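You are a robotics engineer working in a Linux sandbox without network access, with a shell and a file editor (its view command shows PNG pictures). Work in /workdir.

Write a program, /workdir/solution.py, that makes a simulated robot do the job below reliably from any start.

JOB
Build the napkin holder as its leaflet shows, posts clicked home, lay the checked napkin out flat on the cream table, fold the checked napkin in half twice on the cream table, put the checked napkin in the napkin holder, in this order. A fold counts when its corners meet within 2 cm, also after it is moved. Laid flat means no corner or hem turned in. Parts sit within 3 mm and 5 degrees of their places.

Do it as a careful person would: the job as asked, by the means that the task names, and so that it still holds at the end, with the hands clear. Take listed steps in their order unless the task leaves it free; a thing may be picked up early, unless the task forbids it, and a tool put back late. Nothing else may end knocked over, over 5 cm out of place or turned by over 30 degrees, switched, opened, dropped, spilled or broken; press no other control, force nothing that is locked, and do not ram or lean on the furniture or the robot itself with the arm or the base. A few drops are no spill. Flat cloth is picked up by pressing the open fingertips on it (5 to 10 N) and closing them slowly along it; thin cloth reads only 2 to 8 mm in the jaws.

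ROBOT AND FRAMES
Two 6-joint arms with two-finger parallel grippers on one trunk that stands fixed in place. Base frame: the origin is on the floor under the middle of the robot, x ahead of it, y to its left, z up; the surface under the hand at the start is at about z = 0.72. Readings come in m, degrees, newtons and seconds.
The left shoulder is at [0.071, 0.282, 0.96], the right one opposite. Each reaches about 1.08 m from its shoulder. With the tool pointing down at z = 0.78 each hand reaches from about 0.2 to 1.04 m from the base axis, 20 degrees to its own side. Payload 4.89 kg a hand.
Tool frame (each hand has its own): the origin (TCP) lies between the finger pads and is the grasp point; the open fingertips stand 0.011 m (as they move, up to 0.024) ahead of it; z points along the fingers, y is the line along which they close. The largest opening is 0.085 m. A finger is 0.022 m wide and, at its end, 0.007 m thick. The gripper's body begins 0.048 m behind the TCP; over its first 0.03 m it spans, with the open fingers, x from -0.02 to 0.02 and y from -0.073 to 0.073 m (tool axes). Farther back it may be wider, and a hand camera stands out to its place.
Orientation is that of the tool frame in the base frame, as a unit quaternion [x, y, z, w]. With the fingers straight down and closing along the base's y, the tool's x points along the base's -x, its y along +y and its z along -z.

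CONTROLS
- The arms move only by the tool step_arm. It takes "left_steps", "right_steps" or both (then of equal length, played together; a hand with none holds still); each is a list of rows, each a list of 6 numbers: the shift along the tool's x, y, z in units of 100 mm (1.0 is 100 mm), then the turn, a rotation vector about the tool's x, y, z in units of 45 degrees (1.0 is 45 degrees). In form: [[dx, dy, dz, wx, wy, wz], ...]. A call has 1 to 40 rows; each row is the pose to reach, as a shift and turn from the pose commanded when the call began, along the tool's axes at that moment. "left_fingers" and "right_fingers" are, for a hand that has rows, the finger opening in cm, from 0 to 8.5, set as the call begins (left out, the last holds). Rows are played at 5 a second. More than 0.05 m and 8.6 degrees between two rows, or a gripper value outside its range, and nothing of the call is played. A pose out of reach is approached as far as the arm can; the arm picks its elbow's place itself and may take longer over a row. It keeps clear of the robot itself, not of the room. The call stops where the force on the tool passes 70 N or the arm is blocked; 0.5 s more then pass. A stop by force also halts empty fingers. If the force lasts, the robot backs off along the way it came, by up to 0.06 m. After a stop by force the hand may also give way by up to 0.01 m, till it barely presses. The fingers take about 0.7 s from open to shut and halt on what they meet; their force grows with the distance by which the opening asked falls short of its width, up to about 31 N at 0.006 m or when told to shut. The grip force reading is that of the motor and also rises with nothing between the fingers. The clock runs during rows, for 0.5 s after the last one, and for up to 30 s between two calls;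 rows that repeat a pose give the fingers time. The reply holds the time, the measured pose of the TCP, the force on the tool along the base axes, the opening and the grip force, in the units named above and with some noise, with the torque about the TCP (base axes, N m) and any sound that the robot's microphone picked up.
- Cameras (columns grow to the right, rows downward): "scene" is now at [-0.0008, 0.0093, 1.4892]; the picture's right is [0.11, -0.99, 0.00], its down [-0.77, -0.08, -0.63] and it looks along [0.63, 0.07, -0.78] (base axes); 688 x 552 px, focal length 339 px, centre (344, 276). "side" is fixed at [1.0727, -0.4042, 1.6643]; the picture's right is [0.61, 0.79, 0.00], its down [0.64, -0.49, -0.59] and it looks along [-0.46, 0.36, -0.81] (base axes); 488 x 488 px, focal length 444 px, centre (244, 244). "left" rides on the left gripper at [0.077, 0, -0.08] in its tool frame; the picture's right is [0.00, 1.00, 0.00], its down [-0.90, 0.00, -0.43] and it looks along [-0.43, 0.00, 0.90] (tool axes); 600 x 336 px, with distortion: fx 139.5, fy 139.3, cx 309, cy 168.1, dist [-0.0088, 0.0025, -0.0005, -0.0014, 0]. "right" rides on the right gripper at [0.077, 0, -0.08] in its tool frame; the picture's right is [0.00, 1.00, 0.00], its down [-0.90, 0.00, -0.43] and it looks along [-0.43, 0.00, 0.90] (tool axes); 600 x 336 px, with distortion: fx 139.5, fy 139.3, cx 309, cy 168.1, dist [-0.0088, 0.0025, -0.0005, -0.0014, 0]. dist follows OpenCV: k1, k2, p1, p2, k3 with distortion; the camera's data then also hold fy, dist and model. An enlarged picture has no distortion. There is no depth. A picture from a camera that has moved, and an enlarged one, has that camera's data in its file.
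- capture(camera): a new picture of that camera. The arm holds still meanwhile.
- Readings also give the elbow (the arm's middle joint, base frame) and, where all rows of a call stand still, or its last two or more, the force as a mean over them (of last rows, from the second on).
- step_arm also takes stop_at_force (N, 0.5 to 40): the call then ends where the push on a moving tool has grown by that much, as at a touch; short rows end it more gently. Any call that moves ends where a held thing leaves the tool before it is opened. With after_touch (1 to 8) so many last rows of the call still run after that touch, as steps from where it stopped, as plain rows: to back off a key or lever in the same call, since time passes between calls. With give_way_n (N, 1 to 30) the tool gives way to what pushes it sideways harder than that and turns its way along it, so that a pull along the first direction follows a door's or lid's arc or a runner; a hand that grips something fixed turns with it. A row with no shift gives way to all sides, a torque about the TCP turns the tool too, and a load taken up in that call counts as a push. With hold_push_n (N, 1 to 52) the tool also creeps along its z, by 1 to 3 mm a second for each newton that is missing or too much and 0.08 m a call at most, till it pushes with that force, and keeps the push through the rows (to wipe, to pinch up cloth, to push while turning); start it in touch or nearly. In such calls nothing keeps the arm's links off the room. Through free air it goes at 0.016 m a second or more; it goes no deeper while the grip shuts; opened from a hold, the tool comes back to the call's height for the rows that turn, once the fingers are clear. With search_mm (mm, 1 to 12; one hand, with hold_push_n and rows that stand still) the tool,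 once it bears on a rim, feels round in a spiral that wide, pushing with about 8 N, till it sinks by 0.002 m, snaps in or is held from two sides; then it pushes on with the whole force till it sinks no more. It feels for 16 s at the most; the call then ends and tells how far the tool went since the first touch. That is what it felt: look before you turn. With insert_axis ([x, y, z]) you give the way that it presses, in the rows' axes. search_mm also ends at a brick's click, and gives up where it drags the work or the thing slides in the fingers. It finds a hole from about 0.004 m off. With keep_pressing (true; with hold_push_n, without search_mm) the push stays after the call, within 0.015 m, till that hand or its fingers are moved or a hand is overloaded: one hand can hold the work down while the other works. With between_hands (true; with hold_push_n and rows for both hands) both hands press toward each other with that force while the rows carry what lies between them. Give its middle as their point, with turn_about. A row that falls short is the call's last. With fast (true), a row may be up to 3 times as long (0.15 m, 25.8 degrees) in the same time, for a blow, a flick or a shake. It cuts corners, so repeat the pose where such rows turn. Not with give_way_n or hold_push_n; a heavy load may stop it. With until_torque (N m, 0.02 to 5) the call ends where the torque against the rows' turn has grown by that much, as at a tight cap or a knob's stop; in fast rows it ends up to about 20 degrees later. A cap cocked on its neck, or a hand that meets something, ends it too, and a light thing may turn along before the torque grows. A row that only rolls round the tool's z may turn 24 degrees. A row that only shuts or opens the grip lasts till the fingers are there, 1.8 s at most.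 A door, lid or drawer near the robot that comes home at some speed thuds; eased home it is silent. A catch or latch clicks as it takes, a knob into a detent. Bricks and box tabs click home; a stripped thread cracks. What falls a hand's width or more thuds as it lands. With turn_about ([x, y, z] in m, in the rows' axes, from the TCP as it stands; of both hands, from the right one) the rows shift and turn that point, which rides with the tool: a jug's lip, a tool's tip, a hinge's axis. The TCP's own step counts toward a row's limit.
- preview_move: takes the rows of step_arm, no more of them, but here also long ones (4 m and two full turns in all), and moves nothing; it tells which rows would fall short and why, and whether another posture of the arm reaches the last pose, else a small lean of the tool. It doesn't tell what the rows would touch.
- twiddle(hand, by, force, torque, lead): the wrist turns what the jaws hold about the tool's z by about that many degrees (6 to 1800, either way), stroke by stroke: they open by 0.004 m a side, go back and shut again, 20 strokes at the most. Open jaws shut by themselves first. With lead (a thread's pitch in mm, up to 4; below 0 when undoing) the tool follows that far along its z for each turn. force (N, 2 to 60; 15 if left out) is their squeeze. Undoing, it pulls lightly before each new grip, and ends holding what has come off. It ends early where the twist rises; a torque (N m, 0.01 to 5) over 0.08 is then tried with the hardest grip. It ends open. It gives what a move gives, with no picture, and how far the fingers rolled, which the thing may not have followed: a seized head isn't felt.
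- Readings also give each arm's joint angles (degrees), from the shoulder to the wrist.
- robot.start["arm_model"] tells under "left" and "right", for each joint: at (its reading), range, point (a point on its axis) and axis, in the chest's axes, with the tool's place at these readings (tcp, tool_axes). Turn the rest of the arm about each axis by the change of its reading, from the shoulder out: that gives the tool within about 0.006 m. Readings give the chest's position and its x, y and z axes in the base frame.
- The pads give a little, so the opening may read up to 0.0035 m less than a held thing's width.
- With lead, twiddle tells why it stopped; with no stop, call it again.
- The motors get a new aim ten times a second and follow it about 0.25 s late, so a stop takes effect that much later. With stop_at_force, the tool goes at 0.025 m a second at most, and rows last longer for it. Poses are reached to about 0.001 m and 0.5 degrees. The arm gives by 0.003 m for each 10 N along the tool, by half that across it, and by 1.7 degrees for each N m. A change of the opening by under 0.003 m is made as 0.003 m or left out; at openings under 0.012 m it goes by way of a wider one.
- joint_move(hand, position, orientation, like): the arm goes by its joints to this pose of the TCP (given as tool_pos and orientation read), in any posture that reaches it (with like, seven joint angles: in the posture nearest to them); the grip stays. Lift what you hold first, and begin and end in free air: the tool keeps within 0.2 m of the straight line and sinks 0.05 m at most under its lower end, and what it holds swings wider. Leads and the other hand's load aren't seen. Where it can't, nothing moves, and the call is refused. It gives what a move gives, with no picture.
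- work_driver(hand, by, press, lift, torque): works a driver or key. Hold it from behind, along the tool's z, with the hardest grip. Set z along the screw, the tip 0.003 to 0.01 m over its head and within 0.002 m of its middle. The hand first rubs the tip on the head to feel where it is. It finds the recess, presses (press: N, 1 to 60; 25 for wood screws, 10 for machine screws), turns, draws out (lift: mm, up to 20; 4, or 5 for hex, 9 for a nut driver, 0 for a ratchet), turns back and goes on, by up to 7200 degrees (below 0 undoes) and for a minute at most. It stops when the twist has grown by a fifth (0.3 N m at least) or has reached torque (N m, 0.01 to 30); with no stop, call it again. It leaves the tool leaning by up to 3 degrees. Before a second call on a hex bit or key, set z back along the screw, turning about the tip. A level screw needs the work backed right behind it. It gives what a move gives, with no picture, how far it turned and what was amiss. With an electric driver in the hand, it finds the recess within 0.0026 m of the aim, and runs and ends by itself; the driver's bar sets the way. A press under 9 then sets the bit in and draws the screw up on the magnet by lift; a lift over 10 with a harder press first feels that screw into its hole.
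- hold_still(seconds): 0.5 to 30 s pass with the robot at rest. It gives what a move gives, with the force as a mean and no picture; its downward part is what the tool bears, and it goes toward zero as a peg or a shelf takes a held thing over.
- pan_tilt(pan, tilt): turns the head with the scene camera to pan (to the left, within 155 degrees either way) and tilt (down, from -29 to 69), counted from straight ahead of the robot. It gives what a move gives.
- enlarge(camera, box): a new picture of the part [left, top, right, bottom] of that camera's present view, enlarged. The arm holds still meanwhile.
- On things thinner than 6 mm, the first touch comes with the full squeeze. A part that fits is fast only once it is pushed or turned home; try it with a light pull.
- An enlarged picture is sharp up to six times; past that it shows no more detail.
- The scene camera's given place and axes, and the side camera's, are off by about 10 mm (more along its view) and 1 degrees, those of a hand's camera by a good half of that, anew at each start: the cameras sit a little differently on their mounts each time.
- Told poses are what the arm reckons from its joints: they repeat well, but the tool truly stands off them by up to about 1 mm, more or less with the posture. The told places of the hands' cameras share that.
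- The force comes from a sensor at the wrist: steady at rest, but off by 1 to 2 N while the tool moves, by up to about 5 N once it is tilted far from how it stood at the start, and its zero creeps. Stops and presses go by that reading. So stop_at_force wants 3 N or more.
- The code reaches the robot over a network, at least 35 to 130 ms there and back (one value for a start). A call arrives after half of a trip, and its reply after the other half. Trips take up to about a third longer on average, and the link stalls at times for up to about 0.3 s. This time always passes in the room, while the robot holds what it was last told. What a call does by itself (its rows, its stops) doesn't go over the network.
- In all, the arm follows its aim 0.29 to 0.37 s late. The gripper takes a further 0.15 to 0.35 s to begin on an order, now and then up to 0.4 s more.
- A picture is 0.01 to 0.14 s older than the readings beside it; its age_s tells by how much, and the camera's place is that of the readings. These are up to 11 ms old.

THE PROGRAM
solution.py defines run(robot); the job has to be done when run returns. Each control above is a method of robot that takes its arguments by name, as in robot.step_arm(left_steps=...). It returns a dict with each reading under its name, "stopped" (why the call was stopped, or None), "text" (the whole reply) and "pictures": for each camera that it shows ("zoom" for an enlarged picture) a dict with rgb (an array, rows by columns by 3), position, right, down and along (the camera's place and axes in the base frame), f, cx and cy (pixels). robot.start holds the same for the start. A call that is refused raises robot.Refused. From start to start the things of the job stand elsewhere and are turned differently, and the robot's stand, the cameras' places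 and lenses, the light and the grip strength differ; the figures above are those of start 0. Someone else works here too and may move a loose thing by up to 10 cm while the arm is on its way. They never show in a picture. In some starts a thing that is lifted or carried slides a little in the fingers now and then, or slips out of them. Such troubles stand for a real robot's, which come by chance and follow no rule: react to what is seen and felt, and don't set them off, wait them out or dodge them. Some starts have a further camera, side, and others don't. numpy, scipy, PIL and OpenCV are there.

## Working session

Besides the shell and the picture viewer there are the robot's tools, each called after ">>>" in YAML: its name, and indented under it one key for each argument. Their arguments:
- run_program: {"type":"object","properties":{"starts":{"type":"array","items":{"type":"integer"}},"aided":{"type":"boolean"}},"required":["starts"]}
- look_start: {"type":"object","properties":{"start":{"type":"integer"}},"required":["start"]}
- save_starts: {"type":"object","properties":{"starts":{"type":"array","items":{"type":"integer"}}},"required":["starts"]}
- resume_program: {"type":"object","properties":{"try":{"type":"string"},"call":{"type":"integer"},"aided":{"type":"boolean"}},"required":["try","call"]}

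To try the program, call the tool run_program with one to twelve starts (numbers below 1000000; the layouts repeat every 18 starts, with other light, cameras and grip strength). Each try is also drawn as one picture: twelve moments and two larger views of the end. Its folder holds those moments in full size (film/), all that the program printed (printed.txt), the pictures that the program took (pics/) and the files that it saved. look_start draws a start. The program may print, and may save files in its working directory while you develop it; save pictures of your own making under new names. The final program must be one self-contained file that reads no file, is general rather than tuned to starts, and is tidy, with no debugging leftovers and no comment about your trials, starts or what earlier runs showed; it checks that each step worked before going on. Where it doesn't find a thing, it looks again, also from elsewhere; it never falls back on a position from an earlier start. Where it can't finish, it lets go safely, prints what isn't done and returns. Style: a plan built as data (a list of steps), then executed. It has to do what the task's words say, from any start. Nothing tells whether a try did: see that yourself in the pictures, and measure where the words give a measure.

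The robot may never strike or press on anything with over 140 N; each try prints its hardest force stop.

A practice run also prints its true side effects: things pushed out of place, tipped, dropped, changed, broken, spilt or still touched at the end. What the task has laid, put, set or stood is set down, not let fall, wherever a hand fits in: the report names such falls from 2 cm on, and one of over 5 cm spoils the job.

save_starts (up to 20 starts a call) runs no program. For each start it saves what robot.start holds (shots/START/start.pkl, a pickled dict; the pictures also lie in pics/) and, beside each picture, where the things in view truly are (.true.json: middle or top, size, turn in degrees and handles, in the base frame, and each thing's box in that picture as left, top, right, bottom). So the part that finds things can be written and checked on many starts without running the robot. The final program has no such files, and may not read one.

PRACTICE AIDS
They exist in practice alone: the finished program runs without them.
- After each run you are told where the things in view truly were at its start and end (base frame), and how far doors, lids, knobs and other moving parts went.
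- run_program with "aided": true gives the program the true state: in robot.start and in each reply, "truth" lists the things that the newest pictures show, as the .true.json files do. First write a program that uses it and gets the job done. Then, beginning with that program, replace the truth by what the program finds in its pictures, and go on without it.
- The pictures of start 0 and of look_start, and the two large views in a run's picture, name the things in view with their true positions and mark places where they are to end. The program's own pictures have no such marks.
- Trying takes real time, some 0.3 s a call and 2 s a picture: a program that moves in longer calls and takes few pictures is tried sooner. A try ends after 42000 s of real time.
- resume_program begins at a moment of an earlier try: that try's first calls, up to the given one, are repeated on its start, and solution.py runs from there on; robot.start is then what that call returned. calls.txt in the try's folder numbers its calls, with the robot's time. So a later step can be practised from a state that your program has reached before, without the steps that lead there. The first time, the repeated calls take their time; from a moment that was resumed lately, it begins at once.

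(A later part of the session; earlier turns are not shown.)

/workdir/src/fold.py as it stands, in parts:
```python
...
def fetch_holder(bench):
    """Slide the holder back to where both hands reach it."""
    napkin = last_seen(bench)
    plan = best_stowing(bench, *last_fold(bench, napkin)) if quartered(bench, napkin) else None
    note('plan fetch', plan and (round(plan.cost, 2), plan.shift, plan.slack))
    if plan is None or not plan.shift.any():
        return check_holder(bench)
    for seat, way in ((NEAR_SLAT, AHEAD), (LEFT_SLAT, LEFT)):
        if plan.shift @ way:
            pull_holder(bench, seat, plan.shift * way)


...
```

```bash
cd /workdir && sed -i 's/, plan.shift, plan.slack))/, plan.shift))/' src/fold.py && cat src/flat.py
```

```text
# ---------------------------------------------------------------- turning the napkin on the table

def pivot(bench):
    """The place near the free spot where the napkin has most room to turn."""
    blocks = bench.blocks()[1:]
    return max((bench.spot + vec(-x, y, 0) for x, y in itertools.product((0, 0.02, 0.04), (0, 0.04, 0.08))),
               key=lambda place: min(leeway(place[None], blocks), 0.24) - 0.3 * norm(place - bench.spot))


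def stroke_course(bench, tools, place, spin):
    return (swung(bench, tools, place, spin * share) for share in np.linspace(0, 1, 2 + int(abs(spin) / 15)))


def best_stroke(bench, depth, middle, place, angle):
    """The holds and tools with which both hands can turn the napkin by the largest share of the angle, and that share.
    `depth` tells how far points, counted from the napkin's middle, lie inside it."""
    blocks = bench.blocks()
    for strokes, radius, skew, closing in itertools.product((1, 2, 3, 4), (0.11, 0.08), (0, 20, -20, 40, -40, 60, -60), (0, 90)):
        spin = angle / strokes
        line = 90 - spin / 2 + skew
        offsets = np.outer((radius, -radius), direction(line))
        if abs(spin) / 2 + abs(skew) < 85 and depth(offsets).min() > 0.022 and inside(bench.table, middle + offsets).min() > 0.03:
            holds = {hand: Hold(middle + offset, direction(line + closing), STILL, NARROW) for hand, offset in zip(HANDS, offsets)}
            for _, tools in takes(bench, holds):
                if passes(bench, tools, stroke_course(bench, tools, place, spin), blocks):
                    return holds, tools, spin
    raise Trouble("the hands cannot turn the napkin")


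def turn_napkin(bench, napkin, place, angle):
    """Press both hands on the napkin, slide it to that place and turn it there, stroke by stroke."""
    middle, done = at_height(napkin.middle, TABLE), 0.0
    bench.turns += 1
    while middle is not place or abs(angle - done) > 1:
        holds, tools, spin = best_stroke(
            bench, lambda offsets: napkin.depth(napkin.middle + offsets @ turn(UP, done)), middle, place, angle - done)
        dbg_plan('turn', tools)
        note('plan turn', round(angle), round(spin), place[:2])
        hover(bench, tools, holds)
        press_on(bench, tools, PUSH)
        level = at_height(place, np.mean([fingertips(bench, hand)[2] for hand in HANDS]))
        glide(bench, list(stroke_course(bench, present(bench, HANDS), level, spin)), 0.07, hold_push_n=PUSH)
        move_hands(bench, [raised(present(bench, HANDS), 0.06)], 0.12)
        lift_off(bench, HANDS)
        middle, done, bench.napkin = place, done + spin, place
        bench.hems = [turn(UP, spin) @ hem for hem in bench.hems]
        bench.trail = None if bench.trail is None else turn(UP, spin) @ bench.trail


# ---------------------------------------------------------------- laying the napkin out flat

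LIGHT = 1.7
Drape = collections.namedtuple("Drape", "drop span length width")
CONE, TRIANGLE, SQUARE = Drape(0.42, 0, 0.45, 0.18), Drape(0.235, 0.42, 0.25, 0.46), Drape(0.3, 0.29, SIDE, SIDE)
# The stops that draw the napkin onto the table, as (share of the way, share of the drop).
DRAWING = ((0.24, 0.93), (0.52, 0.62), (0.76, 0.35), (1, 0.11), (0.99, 0.02))
# A grasp with a `twist` can be had only once the napkin is turned by that angle.
Grasp = collections.namedtuple("Grasp", "cost shape holds front twist", defaults=(None,))
Landing = collections.namedtuple("Landing", "cost way centre run scraped")
Round = collections.namedtuple("Round", "cost grasp tools spin landing")


def beak_hold(tip, inset=0.028):
    """A pinch that folds the tip along its middle."""
    return Hold(tip.place - tip.out * inset, np.cross(UP, tip.out), STILL, 0.05)


def corner_hold(tip, inset=0.035):
    """A pinch in which the outer finger draws a corner inward."""
    return Hold(tip.place - tip.out * inset, -tip.out, -tip.out * 0.023, 0.046)


def hem_grasps(bench, napkin, cost, holds, front):
    """The napkin hangs open from the two ends of a hem. They are taken as they lie or after the napkin is turned."""
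    for pair in either_hand(*holds):
        yield Grasp(cost, SQUARE, pair, front)
    for way in (0, -90):
        twist, place = wrap(way - heading(front)), pivot(bench)
        spin = turn(UP, twist)
        moved = (hold._replace(point=place + spin @ (hold.point - napkin.middle), across=spin @ hold.across, drag=spin @ hold.drag)
                 for hold in holds)
        for pair in either_hand(*moved):
            yield Grasp(cost + 0.15 + abs(twist) / 1500 + 0.4 * bench.turns, SQUARE, pair, direction(way), twist)


def square_grasps(bench, napkin, stubborn):
    """What is turned in falls open if it hangs at the bottom, so the hem with the truest corners is taken. A corner that
    stays tucked under can be swept out once the napkin is laid on its other face."""
    corners, tips = napkin.corners, napkin.tips()
    gaps = [norm(tip.place - corner) + max(0, abs(tip.angle - 100) - 12) / 1200 for tip, corner in zip(tips, corners)]
    for k in range(4):
        if max(gaps[k], gaps[k - 1]) < 0.085:
            holds = [corner_hold(tip) if tip.angle > 70 else beak_hold(tip) for tip in (tips[k], tips[k - 1])]
            cost, front = 16 * (gaps[k] + gaps[k - 1]), unit(corners[k] - corners[k - 3])
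            yield from hem_grasps(bench, napkin, cost, holds, front)
            if stubborn and napkin.share > 0.92 and napkin.bluntness().max() > 0.009:
                yield from hem_grasps(bench, napkin, cost - 1.5, holds, -front)


def triangle_grasps(bench, napkin, ends):
    """Where the napkin lies folded from corner to corner, its short sides are hems, and the upper of its two apexes is wanted.
    Which kind of pinch leaves the lower one behind depends on the weave, so they are tried in turn."""
    up = unit(np.cross(UP, ends[0].place - ends[1].place))
    up *= np.sign(up @ (napkin.middle - ends[0].place))
    apex = napkin.tip(up)
    hold = (corner_hold, beak_hold)[len(bench.missed) % 2](napkin.top_corner(apex))._replace(single=True)
    for end, far_end in (ends, ends[::-1]):
        side = apex.place - end.place
        if side @ up > 0.165 and apex.angle < 135 and 0.24 < norm(side) < 0.35:
            cost, front = 0.7 + 6 * abs(SIDE - norm(side)) + max(0, end.angle - 65) / 60, unit(np.cross(UP, side))
            yield from hem_grasps(bench, napkin, cost, (hold, beak_hold(end)), front * np.sign(front @ (end.place - far_end.place)))


def chord_grasps(bench, napkin):
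    """A cone has a corner at each end, and hung from these it becomes a triangle."""
    longest = max((direction(angle) for angle in range(0, 180, 10)), key=lambda way: np.ptp(napkin.rim @ way))
    ends = sorted((napkin.tip(way) for way in (longest, -longest)), key=lambda end: -end.place[1])
    chord = ends[0].place - ends[1].place
    if norm(chord) < 0.36:
        return []
    sides = list(triangle_grasps(bench, napkin, ends)) if 0.38 < napkin.share < 0.65 else []
    cost, holds = 1.9 + 8 * max(0, 0.42 - norm(chord)) + 0.8 * bool(sides), dict(zip(HANDS, map(beak_hold, ends)))
    return sides + [Grasp(cost, TRIANGLE, holds, unit(np.cross(UP, chord)) * sense) for sense in (1, -1)]


def within_walls(bench, hold):
    """The hold, moved off the holder's sides if it lies on the plate."""
    if not on_holder(bench, hold.point):
        return hold
    return hold._replace(point=apply(bench.holder, apply(np.linalg.inv(bench.holder), hold.point).clip(-0.04, 0.04)))


def cone_grasps(bench, napkin):
    """Hung from any tip, the napkin becomes a cone; if no tip can be had, its middle has to do. Where cones do not open
    it, its layers have to be parted."""
    single = bench.rounds[-2:] == [CONE, CONE] and len(bench.missed) < 3
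    knot = napkin.plan.places(np.argwhere(napkin.stripes).mean(0)) if napkin.stripes.any() else napkin.middle
    tips = {tuple(tip.place.round(2)): tip for tip in (napkin.tip(direction(angle)) for angle in range(0, 360, 10))}
    deepest = napkin.plan.places(np.unravel_index(napkin.depths.argmax(), napkin.depths.shape))
    for hand, tip in itertools.product(HANDS, tips.values()):
        free = norm(tip.place - knot) if bench.trail is None else (tip.place - napkin.middle) @ bench.trail
        yield Grasp(3.9 - 4 * min(free, 0.25) + max(0, tip.angle - 85) / 60, CONE, {hand: beak_hold(tip)._replace(single=single)}, tip.out)
    for hand, way in itertools.product(HANDS, (AHEAD, LEFT)):
        yield Grasp(8, CONE, {hand: within_walls(bench, beak_hold(Tip(deepest, way, 360), 0))}, way)


def unfolding_grasps(bench, napkin):
    """A folded napkin falls open when it is lifted by its top layer, on the side where its hems lie."""
    front = unit(sum(bench.hems))
    if len(bench.hems) == 1:
        tips = (napkin.tip(unit(front + np.cross(UP, front) * side)) for side in (1, -1))
        return hem_grasps(bench, napkin, 0, [corner_hold(tip, 0.045)._replace(single=True) for tip in tips], front)
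    tip, misses = napkin.tip(front), len(bench.missed)
    holds = corner_hold(tip), beak_hold(tip, 0.06), corner_hold(tip, 0.1), beak_hold(tip, 0.12)
    hold = within_walls(bench, holds[misses % 4])._replace(single=misses < 4)
    return [Grasp(0, CONE, {hand: hold}, front) for hand in HANDS]


def grasps_on(bench, napkin):
    """The ways to take the napkin, best first. What has been tried in vain since the last cone counts for less."""
    tried = list(itertools.takewhile(lambda shape: shape is not CONE, bench.rounds[::-1]))
    found = [*cone_grasps(bench, napkin), *chord_grasps(bench, napkin), *(unfolding_grasps(bench, napkin) if bench.hems else ()),
             *(square_grasps(bench, napkin, bench.nearly >= 2) if napkin.share > 0.56 else ())]

    def cost(grasp):
        missed = sum(shape is grasp.shape and (grasp.twist is not None or norm(hold.point - place) < 0.03)
                     for hold in grasp.holds.values() for shape, place in bench.missed)
        again = grasp.shape is SQUARE and tried[:1] == [SQUARE] and bench.trail is not None \
            and turn(UP, grasp.twist or 0) @ bench.trail @ grasp.front < -0.7
        return (grasp.cost + 0.4 * missed + (1.3 * (napkin.share < 0.7) + 0.1 * again) * tried.count(grasp.shape)
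                + 4 * (grasp.shape is not SQUARE and napkin.share > 0.75))

    def on_table(hold):
        return inside(bench.table, hold.point + np.outer((-0.03, 0.03), hold.across)).min() > 0.008

    return sorted((grasp._replace(cost=cost(grasp)) for grasp in found if all(map(on_table, grasp.holds.values()))),
                  key=lambda grasp: grasp.cost)


def landings(bench, shape):
    """Where and which way that shape could be drawn onto the table; over its edge is best, which scrapes the cloth smooth."""
    blocks = bench.blocks()[1:]
    for angle, x, y, drag in itertools.product(range(0, 360, 30), (0, -0.04, 0.04), (0, 0.07, 0.14), (0.17, 0.13, 0.09, 0.05, 0.01)):
        way, centre, run = direction(angle), bench.spot + vec(x, y, 0), shape.length / 2 + drag
        foot, rim = rim_of(centre - way * run, way, 0, shape.width), rim_of(centre, way, shape.length, shape.width)
        overhang = -inside(bench.table, foot)
        scraped = bool(overhang.min() > 0.015)
        if (drag < 0.1 or scraped and shape is SQUARE) and (shape is not CONE or overhang.max() < 0) \
                and clearance(bench, rim, blocks) > 0.005 and leeway(foot, blocks) > 0.015:
            askew = abs(wrap(angle, 90)) / 300 if shape is SQUARE else abs(wrap(angle - 90 * (shape is CONE), 180)) / 100
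            yield Landing(1.2 * norm(centre - bench.spot) + max(3 * (0.09 - drag), (drag - 0.09) / 2) + askew
                          + (0.35 if shape is SQUARE else 0.15) * (not scraped) + 5 * max(0, 0.07 - leeway(rim, blocks)),
                          way, centre, run, scraped)


def course(bench, plan, tools, spread=0.0):
    """The stops that hang the napkin up and those that draw it onto the table."""
    shape, (_, way, centre, run, scraped) = plan.grasp.shape, plan.landing
    start, hang = held_line(tools)[0], centre - way * run
    top, length = max(0.33, shape.drop + 0.075), run + shape.length / 2 - 0.035
    lifting = (swung(bench, tools, start + along * (hang - start) + UP * z * top, plan.spin * spun, spread=-0.006)
               for along, z, spun in ((0.02, 0.18, 0), (0.1, 0.5, 0.1), (0.35, 0.85, 0.4), (0.7, 1, 0.75), (1, 1, 1)))
    laying = (swung(bench, tools, hang + way * along * length + UP * z * shape.drop, plan.spin, spread=spread)
              for along, z in ((0, 1.13),) + ((0, 0.88),) * scraped + DRAWING)
    return lifting, laying


def feasible(bench, plan, start, stops, blocks):
    """Can the hands pass the stops and then open on the table?"""
    stops, kept = itertools.tee(stops)
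    if not passes(bench, start, stops, blocks):
        return False
    ends = {hand: shifted(tool, ironing(tool, plan.landing.centre)) for hand, tool in list(kept)[-1].items()}
    return all(bench.room(hand, tool, IRON, blocks[1:]) > 0 for tools in (ends, withdrawn(ends)) for hand, tool in tools.items())


def rounds_for(bench, grasp, places):
    """All the rounds that begin with that grasp, feasible or not."""
    for (cost, tools), landing in itertools.product(takes(bench, grasp.holds), places):
        spin = wrap(heading(landing.way) - heading(grasp.front))
        if abs(spin) < (180 if len(tools) == 1 else 115 if grasp.twist is None else 5):
            yield Round(grasp.cost + 0.1 * cost + landing.cost + abs(spin) / 700, grasp, tools, spin, landing)


def best_round(bench, napkin):
    """The cheapest round that the arms can do."""
    blocks, best = bench.blocks(), None
    places = {shape: list(landings(bench, shape)) for shape in (CONE, TRIANGLE, SQUARE)}
    for grasp in grasps_on(bench, napkin):
        limit = np.inf if best is None else best.cost
        if grasp.cost > limit:
            break
        for plan in sorted((plan for plan in rounds_for(bench, grasp, places[grasp.shape]) if plan.cost < limit), key=lambda plan: plan.cost):
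            tools = dragged(plan.tools, grasp.holds)
            if feasible(bench, plan, tools, itertools.chain(*course(bench, plan, tools, 0.01)), blocks):
                best = plan
                break
    if best is None:
        raise Trouble("no hand reaches the napkin")
    return best


def catch(bench, napkin, hand, tool, hold):
    """Pinch with one hand, with a wider bite each time that the cloth does not buckle; tells whether it has what it wants."""
    inward = unit(at_height(napkin.middle - hold.point, 0))
    for wider in (0, 0.01, 0.02):
        bite = hold.bite + wider
        start = shifted(tool, inward * wider / 2 + tool[:3, 2] * (tip_reach(hold.bite) - tip_reach(bite)))
        if wider:
            glide(bench, [raised({hand: start}, 0.07)], 0.12, fingers=bite)
        caught = pinch(bench, {hand: start}, {hand: hold._replace(drag=hold.drag * bite / hold.bite)},
                       LIGHT if hold.single and not wider else PUSH)
        if caught and not (hold.single and bench.rig.opening(hand) > TWO_LAYERS):
            return True
        iron_out(bench, [hand], napkin.middle)
        if caught:
            break
    return False


def take_up(bench, napkin, plan):
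    shape, holds = plan.grasp.shape, plan.grasp.holds
    hover(bench, plan.tools, holds)
    for hand in sorted(holds, key=lambda hand: not holds[hand].single):
        if not catch(bench, napkin, hand, plan.tools[hand], holds[hand]):
            bench.missed.append((shape, holds[hand].point))
            if bench.pinches:
                iron_out(bench, bench.pinches, napkin.middle)
            raise Trouble("the fingers did not catch the cloth as they should")
    bench.missed, bench.hems, bench.turns = [], [], 0
    bench.rounds.append(shape)
    bench.flipped = shape is SQUARE and (held_line(plan.tools)[0] - napkin.middle) @ plan.grasp.front < 0
    bench.nearly *= not bench.flipped
    return present(bench, plan.tools)


def spread_out(bench, napkin, plan):
    """One round: pinch the napkin up, let it hang, taut if from two hands, and draw it onto the table."""
    shape, landing = plan.grasp.shape, plan.landing
    dbg_round(plan)
    tools, spread = take_up(bench, napkin, plan), 0.0
    carry(bench, list(course(bench, plan, tools)[0]), 0.2)
    if len(tools) == 2:
        slack = max(0.01, shape.span / 2 - norm(held_line(tools)[1]))
        most = next((most for most in (slack, slack / 2) if feasible(
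            bench, plan, present(bench, tools), course(bench, plan, tools, most)[1], bench.blocks())), 0.01)
        spread = draw_taut(bench, most + 0.008) - 0.008
        dbg_hang(bench)
    bench.napkin, bench.trail = landing.centre, -landing.way
    carry(bench, list(course(bench, plan, tools, spread)[1]), 0.16)
    dbg_hands(bench, 'laid', list(tools) if shape is SQUARE else [])
    iron_out(bench, list(tools), landing.centre)
    lift_off(bench, tools)


def sweeps(bench, napkin):
    """Holds for the places where the cloth falls short of its square: one fingertip holds it down while the other strokes
    outward over what is turned in. Much that is missing lies underneath, and would only be creased, unless the napkin has
    just been turned over."""
    gaps, points, holds = napkin.gaps(), [], []
    faults = [gap for gap, blunt in zip(gaps, napkin.bluntness()) if gap[0] > 0.007 and blunt + gap[0] / 3 > 0.006]
    for gap, point, out in sorted(faults + [gap for gap in gaps[4:] if gap[0] > 0.012], key=lambda gap: -gap[0]):
        ray = point - np.outer(np.arange(np.clip(2 * gap + 0.012, 0.068, 0.13), 0.2, 0.002) - NARROW / 2, out)
        start = ray[np.argmax(napkin.depth(ray) > 0.015)]
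        worthwhile = gap < 0.036 and napkin.share > 0.9 or bench.flipped and (point - napkin.middle) @ bench.trail > 0
        if all(norm(point - taken) > 0.07 for taken in points):
            points.append(point)
            if worthwhile and inside(bench.table, point) > 0:
                holds.append(Hold(start, out, out * (WIDE - NARROW) / 2, NARROW, WIDE))
    return holds[:6]


def pulls(bench, napkin):
    """If the napkin lies askew, the turn in which both hands draw its shorter diagonal out."""
    short, long = sorted(napkin.corners[:2] - napkin.corners[2:], key=norm)
    skew, centre = norm(long) - norm(short), napkin.corners.mean(0)
    holds = [Hold(centre + out * 0.13, np.cross(UP, out), out * (skew / 4 + 0.002), NARROW, NARROW) for out in (unit(short), -unit(short))]
    note('skew', round(skew, 3))
    return [option[1:] for option in two_handed(bench, holds)[:1]] if skew > 0.02 and napkin.share > 0.92 else []


def well_placed(bench, napkin):
    return inside(bench.table, napkin.corners).min() > 0.003 and not (napkin.flat and first_fold(bench, napkin) is None)


def smooth(bench, napkin):
    """Sweep out what is turned in and pull the napkin square, for as long as that helps."""
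    before = np.inf
    while napkin.share > (0.78 if bench.flipped else 0.9):
        note('blunt', (1000 * napkin.bluntness()).round(), napkin.flat, 'flipped' * bool(bench.flipped))
        if napkin.share > 0.9 and not well_placed(bench, napkin):
            turn_napkin(bench, napkin, bench.spot + napkin.middle - napkin.corners.mean(0),
                        -wrap(heading(napkin.corners[0] - napkin.corners[1]), 90))
            napkin, bench.turns = see_napkin(bench), 0
        missing, holds, pull = sum(max(0, gap) for gap, _, _ in napkin.gaps()), sweeps(bench, napkin), pulls(bench, napkin)
        if not holds + pull or missing > 0.8 * before:
            break
        for share, tools in itertools.chain(shared_out(bench, holds), pull):
            dbg_plan('sweep', tools)
            hover(bench, tools, share)
            press_on(bench, tools, PUSH)
            move_hands(bench, [dragged(present(bench, tools), share)], 0.015,
                       fingers=max(hold.end for hold in share.values()), hold_push_n=PUSH)
            move_hands(bench, [raised(present(bench, tools), 0.06)], 0.12)
            lift_off(bench, tools)
        napkin, before = see_napkin(bench), missing
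        if napkin.flat and napkin.share > 0.975 and well_placed(bench, napkin):
            break
    bench.nearly += napkin.share > 0.92
    return napkin


def lay_flat(bench):
    """Spread and smooth the napkin, round by round, till its whole square shows within reach."""
    bench.rounds, bench.missed, bench.turns, bench.nearly, smoothed = [], [], 0, 0, None
    for _ in range(40):
        dbg_cap()
        try:
            napkin = last_seen(bench)
            if smoothed != len(bench.rounds):
                smoothed = len(bench.rounds)
                napkin = smooth(bench, napkin)
            if napkin.flat and well_placed(bench, napkin):
                bench.seen, bench.hems, bench.flipped = napkin, [], False
                return
            plan = best_round(bench, napkin)
            if plan.grasp.twist is None:
                spread_out(bench, napkin, plan)
            else:
                turn_napkin(bench, napkin, pivot(bench), plan.grasp.twist)
        except Trouble as trouble:
            note('TROUBLE', trouble)
            free_hands(bench)
    raise Trouble("the napkin does not come flat")
```

```bash
cd /workdir && cat src/outline.py src/main.py src/dev.py mkdev.sh mock.py
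```

```text
# ---------------------------------------------------------------- the napkin's outline

SIDE, CHECK, BLUR = 0.331, 0.083, 0.0035
Tip = collections.namedtuple("Tip", "place out angle")


class Outline:
    """The napkin as it lies, seen from above: `mask` and `stripes` are maps on the plan."""

    def __init__(self, plan, mask, stripes):
        contours, _ = cv2.findContours(mask.astype(np.uint8), cv2.RETR_EXTERNAL, cv2.CHAIN_APPROX_NONE)
        rim = ndimage.gaussian_filter1d(plan.places(max(contours, key=len)[:, 0, ::-1]), 1.0, axis=0, mode="wrap")
        along = np.cumsum(np.linalg.norm(rim - np.roll(rim, 1, 0), axis=1))
        self.rim = np.column_stack([np.interp(np.arange(along[0], along[-1], 0.002), along, v) for v in rim.T])
        self.plan, self.mask, self.stripes = plan, mask, stripes & mask
        self.middle = plan.places(np.argwhere(mask).mean(0))
        self.share = mask.sum() * plan.cell ** 2 / SIDE ** 2
        self.depths = (ndimage.distance_transform_edt(mask) - ndimage.distance_transform_edt(~mask)) * plan.cell

    def depth(self, points):
        """How far the points lie inside the outline."""
        return ndimage.map_coordinates(self.depths, self.plan.cells(np.atleast_2d(points)).T, order=1, mode="nearest")

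    def edge(self, point, way):
        """Where the cloth ends on the way from the point."""
        ray = point + np.outer(np.arange(0, SIDE, 0.001), unit(way))
        return ray[np.argmax(self.depth(ray) < 0)] - unit(way) * BLUR

    def tip(self, way):
        """The outline's farthest point that way, the way in which it points and its angle."""
        place, cloth = self.rim[np.argmax(self.rim @ way)], self.plan.places(np.argwhere(self.mask))
        near = cloth[np.linalg.norm(cloth - place, axis=1) < 0.06]
        out = unit(place - near.mean(0))
        return Tip(place - out * BLUR, out, len(near) * self.plan.cell ** 2 / (np.pi * 0.06 ** 2) * 360)

    def top_corner(self, tip):
        """The top layer's corner: that tip, unless two stripes that cross one check from it show it to lie farther in."""
        places = Plan(tip.place, 0.07, 0.002, tip.place[2]).grid().reshape(-1, 3)
        places = places[(np.linalg.norm(places - tip.place, axis=1) < 0.07) & (self.depth(places) > -0.018)]
        stripes, run, fits = ndimage.gaussian_filter(self.stripes.astype(float), 1.5), np.arange(0.012, 0.145, 0.004), []
        for angle, skew in itertools.product(range(-27, 28, 3), (-4, -2, 0, 2, 4)):
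            a, b = (direction(heading(-tip.out) + angle + side * (45 + skew)) for side in (1, -1))
            lines = places[:, None, None] + np.array([CHECK * a + np.outer(run, b), CHECK * b + np.outer(run, a)])
            found = ndimage.map_coordinates(stripes, np.moveaxis(self.plan.cells(lines), -1, 0), order=1).mean(2)
            scores = np.sqrt(found.prod(1)) - 2.5 * np.linalg.norm(places - tip.place, axis=1)
            fits.append((scores.max(), Tip(places[scores.argmax()] + unit(a + b) * BLUR, -unit(a + b), 90 + 2 * skew)))
        score, corner = max(fits, key=lambda fit: fit[0])
        return corner if score > 0.3 and norm(corner.place - tip.place) > 0.02 and self.depth(corner.place)[0] > 0.01 else tip

    def band(self, angle):
        """The middle of the napkin along that heading if its hems ran across it, and how well the stripes agree."""
        normal = direction(angle)
        rim = (self.rim - self.middle) @ normal
        stripes = (self.plan.places(np.argwhere(self.stripes)) - self.middle) @ normal
        spare = (SIDE - np.ptp(rim)) / 2
        middles = (rim.max() + rim.min()) / 2 + np.linspace(-1, 1, 41) * max(spare, 0)

        def near(values, line):
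            return np.exp(-((values - middles[:, None] - line) / 0.005) ** 2).sum(1)

        scores = sum(near(stripes, k * CHECK) for k in (-1, 0, 1)) + sum(near(rim, k * SIDE / 2) for k in (-1, 1))
        return scores.max() * ramp(spare, -0.02, -0.003), angle, middles[scores.argmax()]

    def corners(self):
        """Where the four corners would be, in turn, if nothing were turned in."""
        first = max(self.band(angle) for angle in np.arange(0, 180, 1.5))
        first = max(self.band(first[1] + angle) for angle in np.arange(-1, 1.1, 0.5))
        second = max(self.band(first[1] + 90 + angle) for angle in np.arange(-8, 8.1, 0.5))
        normals = np.array([direction(first[1]), direction(second[1]), UP])
        return np.array([self.middle + np.linalg.solve(normals, (first[2] + a * SIDE / 2, second[2] + b * SIDE / 2, 0))
                         for a, b in ((1, 1), (-1, 1), (-1, -1), (1, -1))])

    def gaps(self):
        """Points along the hems' proper places, corners first, as (distance from the cloth, point, way out)."""
        centre, found = self.corners.mean(0), []
        for share, (corner, following) in itertools.product(np.arange(8) / 8, zip(self.corners, np.roll(self.corners, -1, 0))):
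            point = corner + share * (following - corner)
            out = unit((corner + following) / 2 - centre) if share else unit(corner - centre)
            nearest = self.rim[np.linalg.norm(self.rim - point, axis=1).argmin()]
            found.append((-self.depth(point)[0], point, unit(out * 0.008 + point - nearest)))
        return found

    def bluntness(self):
        """How far each corner falls short of the place where the two hems beside it would meet."""
        steps, meetings = np.arange(0.055, 0.16, 0.01), []
        for k, corner in enumerate(self.corners):
            lines = [(UP, 0)]
            for along in (unit(self.corners[k - 1] - corner), unit(self.corners[k - 3] - corner)):
                out = np.cross(UP, along) * np.sign(np.cross(UP, along) @ (corner - self.middle))
                slope, offset = np.polyfit(steps, [(self.edge(corner + along * step - out * 0.06, out) - corner) @ out for step in steps], 1)
                lines.append((out - along * slope, offset))
            meetings.append(corner + np.linalg.solve(*zip(*lines)))
        return -self.depth(meetings)

    def tips(self):
        return [self.tip(unit(corner - self.corners.mean(0))) for corner in self.corners]

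    def flat(self):
        """Does the whole square show, with no corner or hem turned in?"""
        if self.share < 0.945 or max(gap for gap, _, _ in self.gaps()) > 0.02:
            return False
        tips = [tip.place for tip in self.tips()]
        return self.bluntness().max() < 0.007 and min(norm(tips[k] - tips[k - 1]) for k in range(4)) > SIDE - 0.025

    def box(self):
        """The middle of the smallest rectangle around the outline and its two sides as vectors, the longer first."""
        corners = self.plan.places(cv2.boxPoints(cv2.minAreaRect(self.plan.cells(self.rim).astype(np.float32))))
        return corners.mean(0), *sorted((corners[1] - corners[0], corners[2] - corners[1]), key=norm, reverse=True)

    def measures(self, length, width, over):
        """Is it a rectangle of that size, larger by `over` at most?"""
        _, long, short = self.box()
        return (all(-0.025 < excess < over for excess in (norm(long) - length, norm(short) - width))
                and self.share * SIDE ** 2 > 0.85 * norm(long) * norm(short))


def blueness(view, points):
    """How much bluer than the table the points look; NaN where they are out of the picture or behind the fingers."""
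    red, _, blue = untinted(view)
    rays = (points - view.place) @ view.fingers[0][1][:3, :3]
    return np.where(-rays[..., 0] < 0.65 * rays[..., 2], view.sample(view.project(points), blue - red), np.nan)


def trace(view, middle, allowed):
    """The outline of the napkin about the middle and at its height, or None, and whether all of it shows. `allowed` tells
    at which points it may lie."""
    plan = Plan(middle, 0.45, 0.002, middle[2] + 0.003)
    places = plan.grid()
    blue, red = blueness(view, places), np.nan_to_num(plan.draw(view, view.logs[..., 0]))
    shown, pale = np.isfinite(blue), red > np.percentile(view.logs[..., 0], 90) - 0.65
    # The stripes are hardly bluer than the plate, but far paler.
    blue = np.where(shown & allowed(places) & (pale | (blue > 0.42)), blue, 0)
    core = ndimage.binary_opening(blue > 0.42, iterations=2)
    labels, count = ndimage.label(ndimage.binary_dilation(core, iterations=5))
    if not count:
        return None, False
    near = labels == 1 + ndimage.sum(core, labels, range(1, count + 1)).argmax()
    mask = ndimage.binary_fill_holes(ndimage.binary_closing(near & (blue > 0.15), iterations=2))
    mask = ndimage.binary_opening(mask)
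    if mask.sum() * plan.cell ** 2 < 0.004:
        return None, False
    stripes = cv2.morphologyEx(red, cv2.MORPH_TOPHAT, np.ones((7, 7))) > 0.25
    return Outline(plan, mask, stripes), bool(ndimage.binary_erosion(shown, iterations=3)[mask].all())


# ---------------------------------------------------------------- the plan

Step = collections.namedtuple("Step", "name action arguments recovery attempts")


def recover_napkin(bench):
    bench.seen = None
    free_hands(bench)


LAY_FLAT = Step("lay the napkin out flat", lay_flat, (), recover_napkin, 2)
PLAN = [
    Step("find the base and its parts", get_bearings, (), None, 3),
    Step("click the far left post home", fit_part, (("post", 0),), sort_out_parts, 6),
    Step("click the far right post home", fit_part, (("post", 3),), sort_out_parts, 6),
    Step("click the near left post home", fit_part, (("post", 1),), sort_out_parts, 6),
    Step("click the near right post home", fit_part, (("post", 2),), sort_out_parts, 6),
    Step("slide the left slat in", fit_part, (LEFT_SLAT,), sort_out_parts, 6),
    Step("slide the right slat in", fit_part, (RIGHT_SLAT,), sort_out_parts, 6),
    Step("slide the near slat in", fit_part, (NEAR_SLAT,), sort_out_parts, 6),
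    Step("slide the far slat in", fit_part, (FAR_SLAT,), sort_out_parts, 6),
    Step("make room for the napkin", make_room, (), None, 3),
    LAY_FLAT,
    Step("fold the napkin in half", fold_once, (), recover_napkin, 10),
    Step("fold the napkin in half again", fold_again, (), recover_napkin, 10),
    Step("put the napkin in the holder", put_away, (), recover_napkin, 8),
    Step("take the hands away", draw_back, (HANDS,), None, 2),
]


def work_through(bench, mishaps):
    """Carry the plan out, with new attempts where a step fails; tells the steps that are not done."""
    failures, index, recovery = collections.Counter(), 0, None
    while index < len(PLAN):
        step = PLAN[index]
        try:
            if recovery is not None:
                recovery(bench)
            note('STEP', step.name, round(time.time() - T0))
            step.action(bench, *step.arguments)
            index, recovery = index + 1, None
        except mishaps as trouble:
            print(f"{step.name}: {trouble}")
            note('TROUBLE', trouble)
            failures[step.name] += 1
            index, recovery = PLAN.index(LAY_FLAT) if isinstance(trouble, Spoilt) else index, step.recovery
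            if failures[step.name] >= step.attempts:
                break
    return PLAN[index:]


def run(robot):
    bench, mishaps = Bench(robot), (Trouble, robot.Refused)
    try:
        undone = work_through(bench, mishaps)
    except TimeUp:
        return print('TIME UP')
    for let_go_of in (put_back, free_hands) if undone else ():
        try:
            let_go_of(bench)
        except mishaps as trouble:
            print(f"letting go: {trouble}")
    print("Not done: " + "; ".join(step.name for step in undone) if undone else "Done.")
import os, time, pickle
np.set_printoptions(precision=4, suppress=True, linewidth=150)
START = int(os.getcwd().split('start')[-1].split('_')[0]) if 'start' in os.getcwd() else -1
T0 = time.time()
_call = Rig.call
def _logged(self, name, **k):
    r = _call(self, name, **k)
    self.n = getattr(self, 'n', 0) + 1
    extra = [l for l in r['text'].split('\n') if not l.startswith(('t:', 'left_', 'right_', 'chest', 'head', 'left j', 'right j')) and 'times; it has' not in l]
    with open('log.txt', 'a') as f:
        f.write(f"#{self.n} t={self.state['t']} real={time.time()-T0:.0f} {name} " + str({a: (len(b) if a.endswith('_steps') else b) for a, b in k.items()}) + ''.join(
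            f" | {h[0]} {self.state[h+'_tool_pos']} F{self.state[h+'_ft_force']} o={self.state[h+'_opening']} g={self.state[h+'_gripper_force']}" for h in HANDS if h + '_steps' in k) + ' ' + ' / '.join(extra) + '\n')
    return r
Rig.call = _logged
def note(*a):
    with open('log.txt', 'a') as f:
        print('   >>', *a, file=f)
def truth(rig, name):
    return [t for t in rig.state.get('truth', []) if t['name'] == name]
def snap(rig, cam, p, rad, tag):
    "dev picture about world point p"
    if cam in HANDS:
        c = dict(f=139.5, cx=309, cy=168); d = apply(np.linalg.inv(rig.tool(cam)), p) - vec(.077, 0, -.08)
        v = vec(d[1], d @ vec(-.903, 0, -.43), d @ vec(-.43, 0, .903)); W, H = 600, 336
    else:
        if not hasattr(rig, 'sc') or rig.sc[0] != rig.state['head pan, tilt']:
            rig.sc = rig.state['head pan, tilt'], rig.call('capture', camera='scene')['pictures']['scene']
        c = rig.sc[1]; d = p - c['position']; v = vec(d @ c['right'], d @ c['down'], d @ c['along']); H, W = c['rgb'].shape[:2]
    u = c['cx'] + c['f'] * v[0] / v[2]; w = c['cy'] + c['f'] * v[1] / v[2]; r = c['f'] * rad / v[2]
    rx = min(r * W / H, W / 2); r = min(r, H / 2); u = np.clip(u, rx, W - rx); w = np.clip(w, r, H - r)
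    pic = rig.call('enlarge', camera=cam, box=[int(u - rx), int(w - r), int(u + rx), int(w + r)])['pictures']['zoom']
    cv2.imwrite(f's{rig.n:03d}_{tag}.png', pic['rgb'][:, :, ::-1])
    return pic
def dbg(view, tag, *things):
    global DBG
    DBG = globals().get('DBG', 0) + 1
    k = 2 if tag == 'stock' else 1
    im = cv2.resize(view.rgb, None, fx=k, fy=k, interpolation=cv2.INTER_CUBIC)
    for shape, frame in things:
        for p in visible_edges(view, shape, frame, [t for t in things if t[0] is not shape])[1]:
            cv2.circle(im, (int((p[0] * k + (k - 1) / 2) * 8), int((p[1] * k + (k - 1) / 2) * 8)), 5, (0, 255, 0), -1, cv2.LINE_AA, 3)
    cv2.imwrite(f'd{DBG:03d}_{tag}.jpg', im[:, :, ::-1])
    pickle.dump((dict(rgb=view.rgb, told=view.told, frame=view.frame, f=view.f, centre=view.centre, white=view.white, fingers=[(s.boxes, f) for s, f in view.fingers]), [(s.boxes, f) for s, f in things]), open(f'd{DBG:03d}_{tag}.pkl', 'wb'))
    note('pic', DBG, tag)
LAST = {}
def _px(napkin, p):
    c = napkin.plan.cells(p); return int((napkin.plan.count - c[1]) * 2), int((napkin.plan.count - c[0]) * 2)
def dbg_cloth(bench, view, napkin, whole):
    global DBG
    DBG = globals().get('DBG', 0) + 1
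    t = truth(bench.rig, 'checked napkin'); t = t[0] if t else None
    pickle.dump((dict(rgb=view.rgb, told=view.told, frame=view.frame, f=view.f, centre=view.centre, white=view.white, fingers=[(s.boxes, f) for s, f in view.fingers]), []), open(f'd{DBG:03d}_cloth.pkl', 'wb'))
    pickle.dump(dict(truth=t, table=bench.table, holder=bench.holder, spot=bench.spot, trail=bench.trail, back=(bench.back, bench.back_end), middle=None if napkin is None else napkin.middle, call=bench.rig.n, fitted=list(bench.fitted), eyes={h: (e.mount, e.trim, e.white, e.lens.f, e.lens.centre) for h, e in bench.eyes.items()}, more={k: v for k, v in vars(bench).items() if k not in ('rig', 'eyes', 'fitted', 'loose', 'load', 'rounds', 'seen')}), open(f'd{DBG:03d}_state.pk', 'wb'))
    if napkin is None:
        cv2.imwrite(f'c{DBG:03d}.jpg', view.rgb[:, :, ::-1]); return note('pic', DBG, 'no napkin')
    im = np.nan_to_num(napkin.plan.draw(view, view.rgb.astype(np.float32)))[::-1, ::-1, ::-1].astype(np.uint8)
    im = cv2.resize(im, None, fx=2, fy=2, interpolation=cv2.INTER_CUBIC)
    for p in napkin.rim[::3]: cv2.circle(im, _px(napkin, p), 1, (0, 255, 255), -1)
    sq = napkin.share > 0.6
    if sq: cv2.polylines(im, [np.array([_px(napkin, p) for p in napkin.corners])], True, (0, 160, 0), 1)
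    for k, p in enumerate(t['own_corners'] if t else []): cv2.circle(im, _px(napkin, np.array(p)), 5, (0, 0, 255), 2); cv2.putText(im, str(k), _px(napkin, np.array(p) + (0.01, 0, 0)), 0, 0.6, (0, 0, 255), 2)
    _, a, b = napkin.box()
    text = f"#{bench.rig.n} a={napkin.share:.3f} box={norm(a):.3f}x{norm(b):.3f}" + (f" gap={max(g[0] for g in napkin.gaps()):.3f}" if sq else '') + (f" open={t['lies_open']} top={t['top_z']}" if t else '')
    u, v = _px(napkin, napkin.middle); u, v = np.clip(u, 270, 630), np.clip(v, 270, 630)
    LAST.update(im=im, napkin=napkin, name=f'c{DBG:03d}.jpg', crop=(slice(v - 270, v + 270), slice(u - 270, u + 270)))
    cv2.putText(im, text, (u - 268, v + 262), 0, 0.48, (0, 0, 0), 3); cv2.putText(im, text, (u - 268, v + 262), 0, 0.48, (255, 255, 255), 1)
    cv2.imwrite(LAST['name'], im[LAST['crop']])
    c = np.array(t['own_corners']) if t else None
    note('cloth', DBG, text, '' if whole else 'CUT', '' if t is None else f"d={[round(1000 * norm(c[i] - c[j])) for i, j in ((0, 1), (1, 2), (2, 3), (3, 0), (0, 2), (1, 3))]} z={(1000 * (c[:, 2] - TABLE)).round().astype(int).tolist()}")
def dbg_plan(tag, tools):
    for hand, T in tools.items():
        p = apply(T, UP * 0.02); y = T[:3, 1] * (0.008 if tag == 'sweep' else 0.028)
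        if LAST and LAST['napkin'] is not None:
            cv2.line(LAST['im'], _px(LAST['napkin'], p - y), _px(LAST['napkin'], p + y), (255, 0, 255) if hand == 'left' else (0, 255, 0), 3)
            cv2.imwrite(LAST['name'], LAST['im'][LAST['crop']])
    note(tag, [(h[0], T[:2, 3].round(3).tolist(), round(swing_and_yaw(T[:3, :3])[1]), round(np.degrees(np.arccos(min(1, -T[2, 2]))))) for h, T in tools.items()])
def dbg_map(free):
    cv2.imwrite('map.png', cv2.resize(free[::-1, ::-1].astype(np.uint8) * 255, None, fx=2, fy=2, interpolation=cv2.INTER_NEAREST))
def dbg_hands(bench, tag, hands, box=(195, 90, 425, 280)):
    if not DETAIL: return
    for h in hands:
        pic = bench.rig.call('enlarge', camera=h, box=list(box))['pictures']['zoom']
        cv2.imwrite(f's{bench.rig.n:03d}{h[0]}_{tag}.jpg', pic['rgb'][:, 60:-60, ::-1])
        t = truth(bench.rig, 'checked napkin')
        if t:
            c = np.array(t[0]['own_corners']); k = apply(np.linalg.inv(bench.rig.tool(h)), c) * 1000
            note(tag, 'o', bench.rig.opening(h), ((c - (0, 0, TABLE)) * 1000).round().astype(int).tolist(), 'd', [round(1000 * norm(c[i] - c[j])) for i, j in ((0, 1), (1, 2), (2, 3), (3, 0), (0, 2), (1, 3))], 'tool', k[np.linalg.norm(k, axis=1) < 50].round().astype(int).tolist())
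DETAIL = True
def dbg_cap():
    if time.time() - T0 > CAP: raise TimeUp()
class TimeUp(Exception): pass

CAP = 3400
def dbg_hang(bench):
    if not DETAIL: return
    rig = bench.rig; p = (rig.place('left') + rig.place('right')) / 2 - UP * 0.17
    if 'side' in rig.robot.start['pictures']:
        c = rig.robot.start['pictures']['side']; d = p - c['position']; v = vec(d @ c['right'], d @ c['down'], d @ c['along'])
        r = c['f'] * 0.3 / v[2]; u, w = (np.clip(c[k] + c['f'] * v[i] / v[2], r, 488 - r) for i, k in enumerate(('cx', 'cy')))
        pic = rig.call('enlarge', camera='side', box=[int(u - r), int(w - r), int(u + r), int(w + r)])['pictures']['zoom']
        cv2.imwrite(f's{rig.n:03d}s_hang.jpg', pic['rgb'][:, :, ::-1])
    try: snap(rig, 'scene', p, 0.25, 'hang')
    except Exception as e: note('snap', e)
RNG = np.random.default_rng(START + 1)
def variant(name, options):
    choice = options[RNG.integers(len(options))]
    note('variant', name, choice)
    return choice
def dbg_round(plan):
    dbg_plan('round', plan.tools)
    grasp, L = plan.grasp, plan.landing
    note('plan', {CONE: 'cone', TRIANGLE: 'tri', SQUARE: 'sq'}[grasp.shape], round(plan.cost, 2), round(grasp.cost, 2), '', 'scrape' * L.scraped, ''.join('d' if norm(h.drag) else 'b' for h in grasp.holds.values()), 'push', 6, 'spin', round(plan.spin), 'way', round(heading(L.way)), 'run', round(L.run - grasp.shape.length / 2, 2), L.centre[:2])
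AGAIN = True
def dbg_again():
    note('FINISHED', round(time.time() - T0))
    if AGAIN and time.time() - T0 < CAP - 500: raise Spoilt('once more')
def dbg_even(bench, napkin, holds):
    if not DETAIL or len(bench.hems) > 1: return
    out = []
    for h, hold in holds.items():
        view = bench.eyes[h].look(area(hold.point, 0.1, 0)); p = at_height(fingertips(bench, h), TABLE + 0.003); inw = unit(at_height(napkin.middle - p, 0))
        d = [stripe_offset(view, p + hold.across * s * (CHECK - hold.bite / 2), hold.across * s, inw * 0.012) for s in (1, -1)]
        out.append([None if x is None else round(1000 * x, 1) for x in d])
    note('even', out, 'across', hold.across[:2].round(2))
def dbg_parallax(bench, napkin):
    if not DETAIL: return
    global DBG
    for y in (0.2, -0.2):
        m = at_height(napkin.middle, TABLE); look_down(bench, m + LEFT * y, 0.42)
        h = min(HANDS, key=lambda h: norm(bench.rig.place(h) - m - LEFT * y)); view = bench.eyes[h].look(area(m, 0.22, 0)); DBG += 1
        pickle.dump((dict(rgb=view.rgb, told=view.told, frame=view.frame, f=view.f, centre=view.centre, white=view.white, fingers=[(s.boxes, f) for s, f in view.fingers]), []), open(f'd{DBG:03d}_par.pkl', 'wb'))

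def _safe(f):
    def g(*a, **k):
        try: return f(*a, **k)
        except Exception as e: note('DEBUGFAIL', f.__name__, repr(e)[:150])
    return g
dbg_even, dbg_parallax, dbg, dbg_cloth, dbg_plan, dbg_hands, dbg_hang, dbg_round, dbg_map = map(_safe, (dbg_even, dbg_parallax, dbg, dbg_cloth, dbg_plan, dbg_hands, dbg_hang, dbg_round, dbg_map))
./mk.py core eye fit find outline bench build hands room flat fold dev main
"""offline kinematic mock of the cloth stage, for all layouts"""
import sys,os,pickle,time,traceback
sys.path.insert(0,'/workdir'); import lib
os.chdir('/workdir/tmp/mock')
g=lib.load('core','eye','fit','find','outline','bench','build','hands','room','flat','fold','dev','main'); globals().update(g); g['DETAIL']=g['AGAIN']=False
BASES={0:(.67,.046),1:(.79,.045),2:(.84,.045),3:(.69,.045),4:(.59,-.355),5:(.74,-.005),6:(.64,-.105),7:(.44,-.105),8:(.69,-.055),9:(.49,.145),10:(.84,-.305),11:(.84,-.205),13:(.89,.045),14:(.59,-.455),15:(.84,-.055),16:(.54,-.005)}
class Robot:
    class Refused(Exception): pass
    def __init__(s,n):
        s.start=pickle.load(open(f'/workdir/shots/{n}/start.pkl','rb')); s.base=vec(*BASES[n],TABLE); s.holder=s.base.copy()
        s.T={h:pose(s.start[h+'_tool_pos'],Rotation.from_quat(s.start[h+'_orientation']).as_matrix()) for h in HANDS}; s.o={h:.085 for h in HANDS}; s.t=0
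        s.mount={h:np.linalg.inv(s.T[h])@camera_frame(s.start['pictures'][h]) for h in HANDS}
        s.cloth=(s.base+(0,.4,0),20,.17,.13,0); s.bad=[]; s.minapart=1
    def reply(s,**k):
        r=dict(t=s.t,text='',stopped=None,**k)
        for h in HANDS: r.update({h+'_tool_pos':s.T[h][:3,3].copy(),h+'_orientation':Rotation.from_matrix(s.T[h][:3,:3]).as_quat(),h+'_opening':s.o[h],h+'_ft_force':[0,0,0],h+'_gripper_force':0})
        return r
    def step_arm(s,**k):
        T0={h:s.T[h].copy() for h in HANDS}; n=max(len(k.get(h+'_steps',[])) for h in HANDS)
        for i in range(n):
            for h in HANDS:
                if h+'_steps' not in k: continue
                r=np.array(k[h+'_steps'][i]); T=T0[h]@pose(r[:3]/10,rotation(r[3:]*np.pi/4)); d,a=gap_between(s.T[h],T)
                if d>.05 or a>8.6: s.bad.append(('row',h,round(d,3),round(a,1)))
                s.T[h]=T; m=s.bench.rig.arms[h].margin(T)
                if m<2: s.bad.append((s.stage,h,T[:3,3].round(2).tolist(),round(m)))
                else:
                    b=hand_balls(round(s.o[h],3)).copy(); b[:,:3]=apply(T,b[:,:3]); rr=room_around(b,s.bench.blocks()[1:])
                    if rr<0.001: s.bad.append((s.stage,h,'room',T[:3,3].round(2).tolist(),round(rr,3)))
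            if all(s.bench.rig.arms[h].solve(s.T[h]) is not None for h in HANDS):
                a=apart(s.bench,s.T)
                if a<0.0: s.bad.append((s.stage,'apart',round(a,3)))
            if k.get('stop_at_force')==3 and 'left_steps' in k and norm((s.T['left']-s.T['right'])[:3,3])>(.39 if s.cloth[3]<.1 else .26): break
        for h in HANDS:
            if h+'_fingers' in k: s.o[h]=max(k[h+'_fingers']/100,.003 if s.stage in('fold','put_away') else .002)
        s.t+=n/5+.6
        return s.reply()
    def enlarge(s,camera,box):
        C=s.T[camera]@s.mount[camera]; l,t,r,b=box; z=min(600/(r-l),332/(b-t)); f=139.5*z; cx=300-((l+r)/2-309)*z; cy=166-((t+b)/2-168)*z
        u,v=np.meshgrid(np.arange(600)+.5,np.arange(332)+.5); d=np.dstack([(u-cx)/f,(v-cy)/f,np.ones_like(u)])@C[:3,:3].T
        P=C[:3,3]+d*((TABLE-C[2,3])/np.minimum(d[...,2],-1e-3))[...,None]; Q=P-s.base
        im=np.zeros((332,600,3))+(90,60,30); im[(Q[...,0]>-.245)&(Q[...,0]<.435)&(Q[...,1]<.66)]=(220,200,170)
        im[(Q[...,0]>.15)&(Q[...,1]<.05)&(Q[...,1]>-.4)]=(200,200,205); im[(abs(Q[...,1]+.77)<.13)&(abs(Q[...,0])<.1)]=(200,60,50)
        im[np.abs(P-s.bench.holder[:3,3])[...,:2].max(-1)<.127]=(80,75,72)
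        c,yaw,a,b,cut=s.cloth; L=(P-c)@turn(UP,yaw); m=(abs(L[...,0])<a/2+.003)&(abs(L[...,1])<b/2+.003)&(L[...,0]+L[...,1]<(a+b)/2+.01-cut)
        im[m]=(70,110,170); im[m&((abs(wrap(L[...,0],.083))<.003)|(abs(wrap(L[...,1],.083))<.003))&(np.abs(L[...,:2]).max(-1)<.162)&(np.abs(L[...,:2]).min(-1)<.12)]=(205,200,215)
        return s.reply(pictures={'zoom':dict(rgb=im.astype(np.uint8),position=C[:3,3],right=C[:3,0],down=C[:3,1],along=C[:3,2],f=f,cx=cx,cy=cy)})
def test(n):
    r=Robot(n); b=r.bench=Bench(r); B=r.base; open('log.txt','w'); said=[]
    g['note']=lambda *a: said.append(' '.join(map(str,a))) if a[0] in('blunt','plan fetch','plan','plan turn','turn','TROUBLE','sweep','crease','DEBUGFAIL') else None
    if 'D' not in os.environ: g['dbg']=g['dbg_cloth']=lambda *a:None
    b.holder=pose(B+UP*.012-AHEAD*(.09 if B[0]>.78 else 0)); b.fitted={s:(POST if s[0]=='post' else SLAT) for s in SEATS}; b.back=B[0]+.147
    b.table=np.array([B+vec(x,y,0) for x,y in((-.245,-1.2),(.32,-1.2),(.32,.66),(-.245,.66))]); b.napkin=r.cloth[0]
    for e in b.eyes.values(): e.white=np.log(vec(232,212,182))-np.log(vec(232,212,182)).mean()
    g['check_holder']=lambda *a:None
    def pull(bench,seat,shift):
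        bench.holder=shifted(bench.holder,shift)
        if r.next: st()
    g['pull_holder']=pull
    def wrapf(name,before,after):
        o=ORIG.setdefault(name,g[name])
        def w(*a):
            r.stage=name; before(*a); x=o(*a); after(*a); r.stage='after '+name; return x
        g[name]=w
    nop=lambda *a:None; r.k=0; r.next=None
    def sp(bench,nap,plan):
        sh=plan.grasp.shape; plan=plan.landing; w=heading(plan.way); r.k+=sh is SQUARE
        r.cloth=(plan.centre,w,.42,.07,0) if sh is CONE else (plan.centre+plan.way*.1,w-45,.328,.328,.33) if sh is TRIANGLE else (plan.centre,w+2,.328,.328,.1*(r.k==1) if 'F' not in os.environ else .05*(r.k<=3))
    def fo(bench,nap,plan,*a): r.next=plan and (plan.centre,heading(plan.way),.156,.331 if not bench.hems else .156,0)
    def st(*a): r.next=(at_height(b.holder[:3,3],TABLE),0,.16,.16,0)
    def rel(*a):
        if r.next: r.cloth,r.next=r.next,None
    def tn(bench,nap,place,angle):
        c,yaw,*rest=r.cloth; r.cloth=(place+turn(UP,angle)@at_height(c-nap.middle,0),yaw+angle,*rest)
    wrapf('turn_napkin',nop,tn); wrapf('spread_out',nop,sp); wrapf('fold',fo,nop); wrapf('put_away',st,nop); wrapf('release',nop,rel)
    r.stage='start'; t=time.time()
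    try:
        for h in HANDS: b.park(h)
        for step in PLAN[9:]: g[step.action.__name__](b,*step.arguments)
        if 'U' in os.environ: r.k=0; g['lay_flat'](b); g['fold_once'](b); r.k=0; g['lay_flat'](b)
        res='ok'
    except Trouble as e: res=f'{step.name}: {e}'
    seen={}
    for x in r.bad: seen.setdefault(x[:3] if x[2]=='room' else x[:2],x)
    print(n,BASES[n],res,'spot',None if b.spot is None else b.spot[:2].round(2),'holder',b.holder[:2,3].round(2),'t',round(r.t),'cpu',round(time.time()-t),len(r.bad),list(seen.values())[:5],''.join('\n      '+x for x in said[-int(os.environ.get('N',6)):]),flush=True)
ORIG={}
for n in map(int,sys.argv[1:]) if sys.argv[1:] else BASES: test(n)
```

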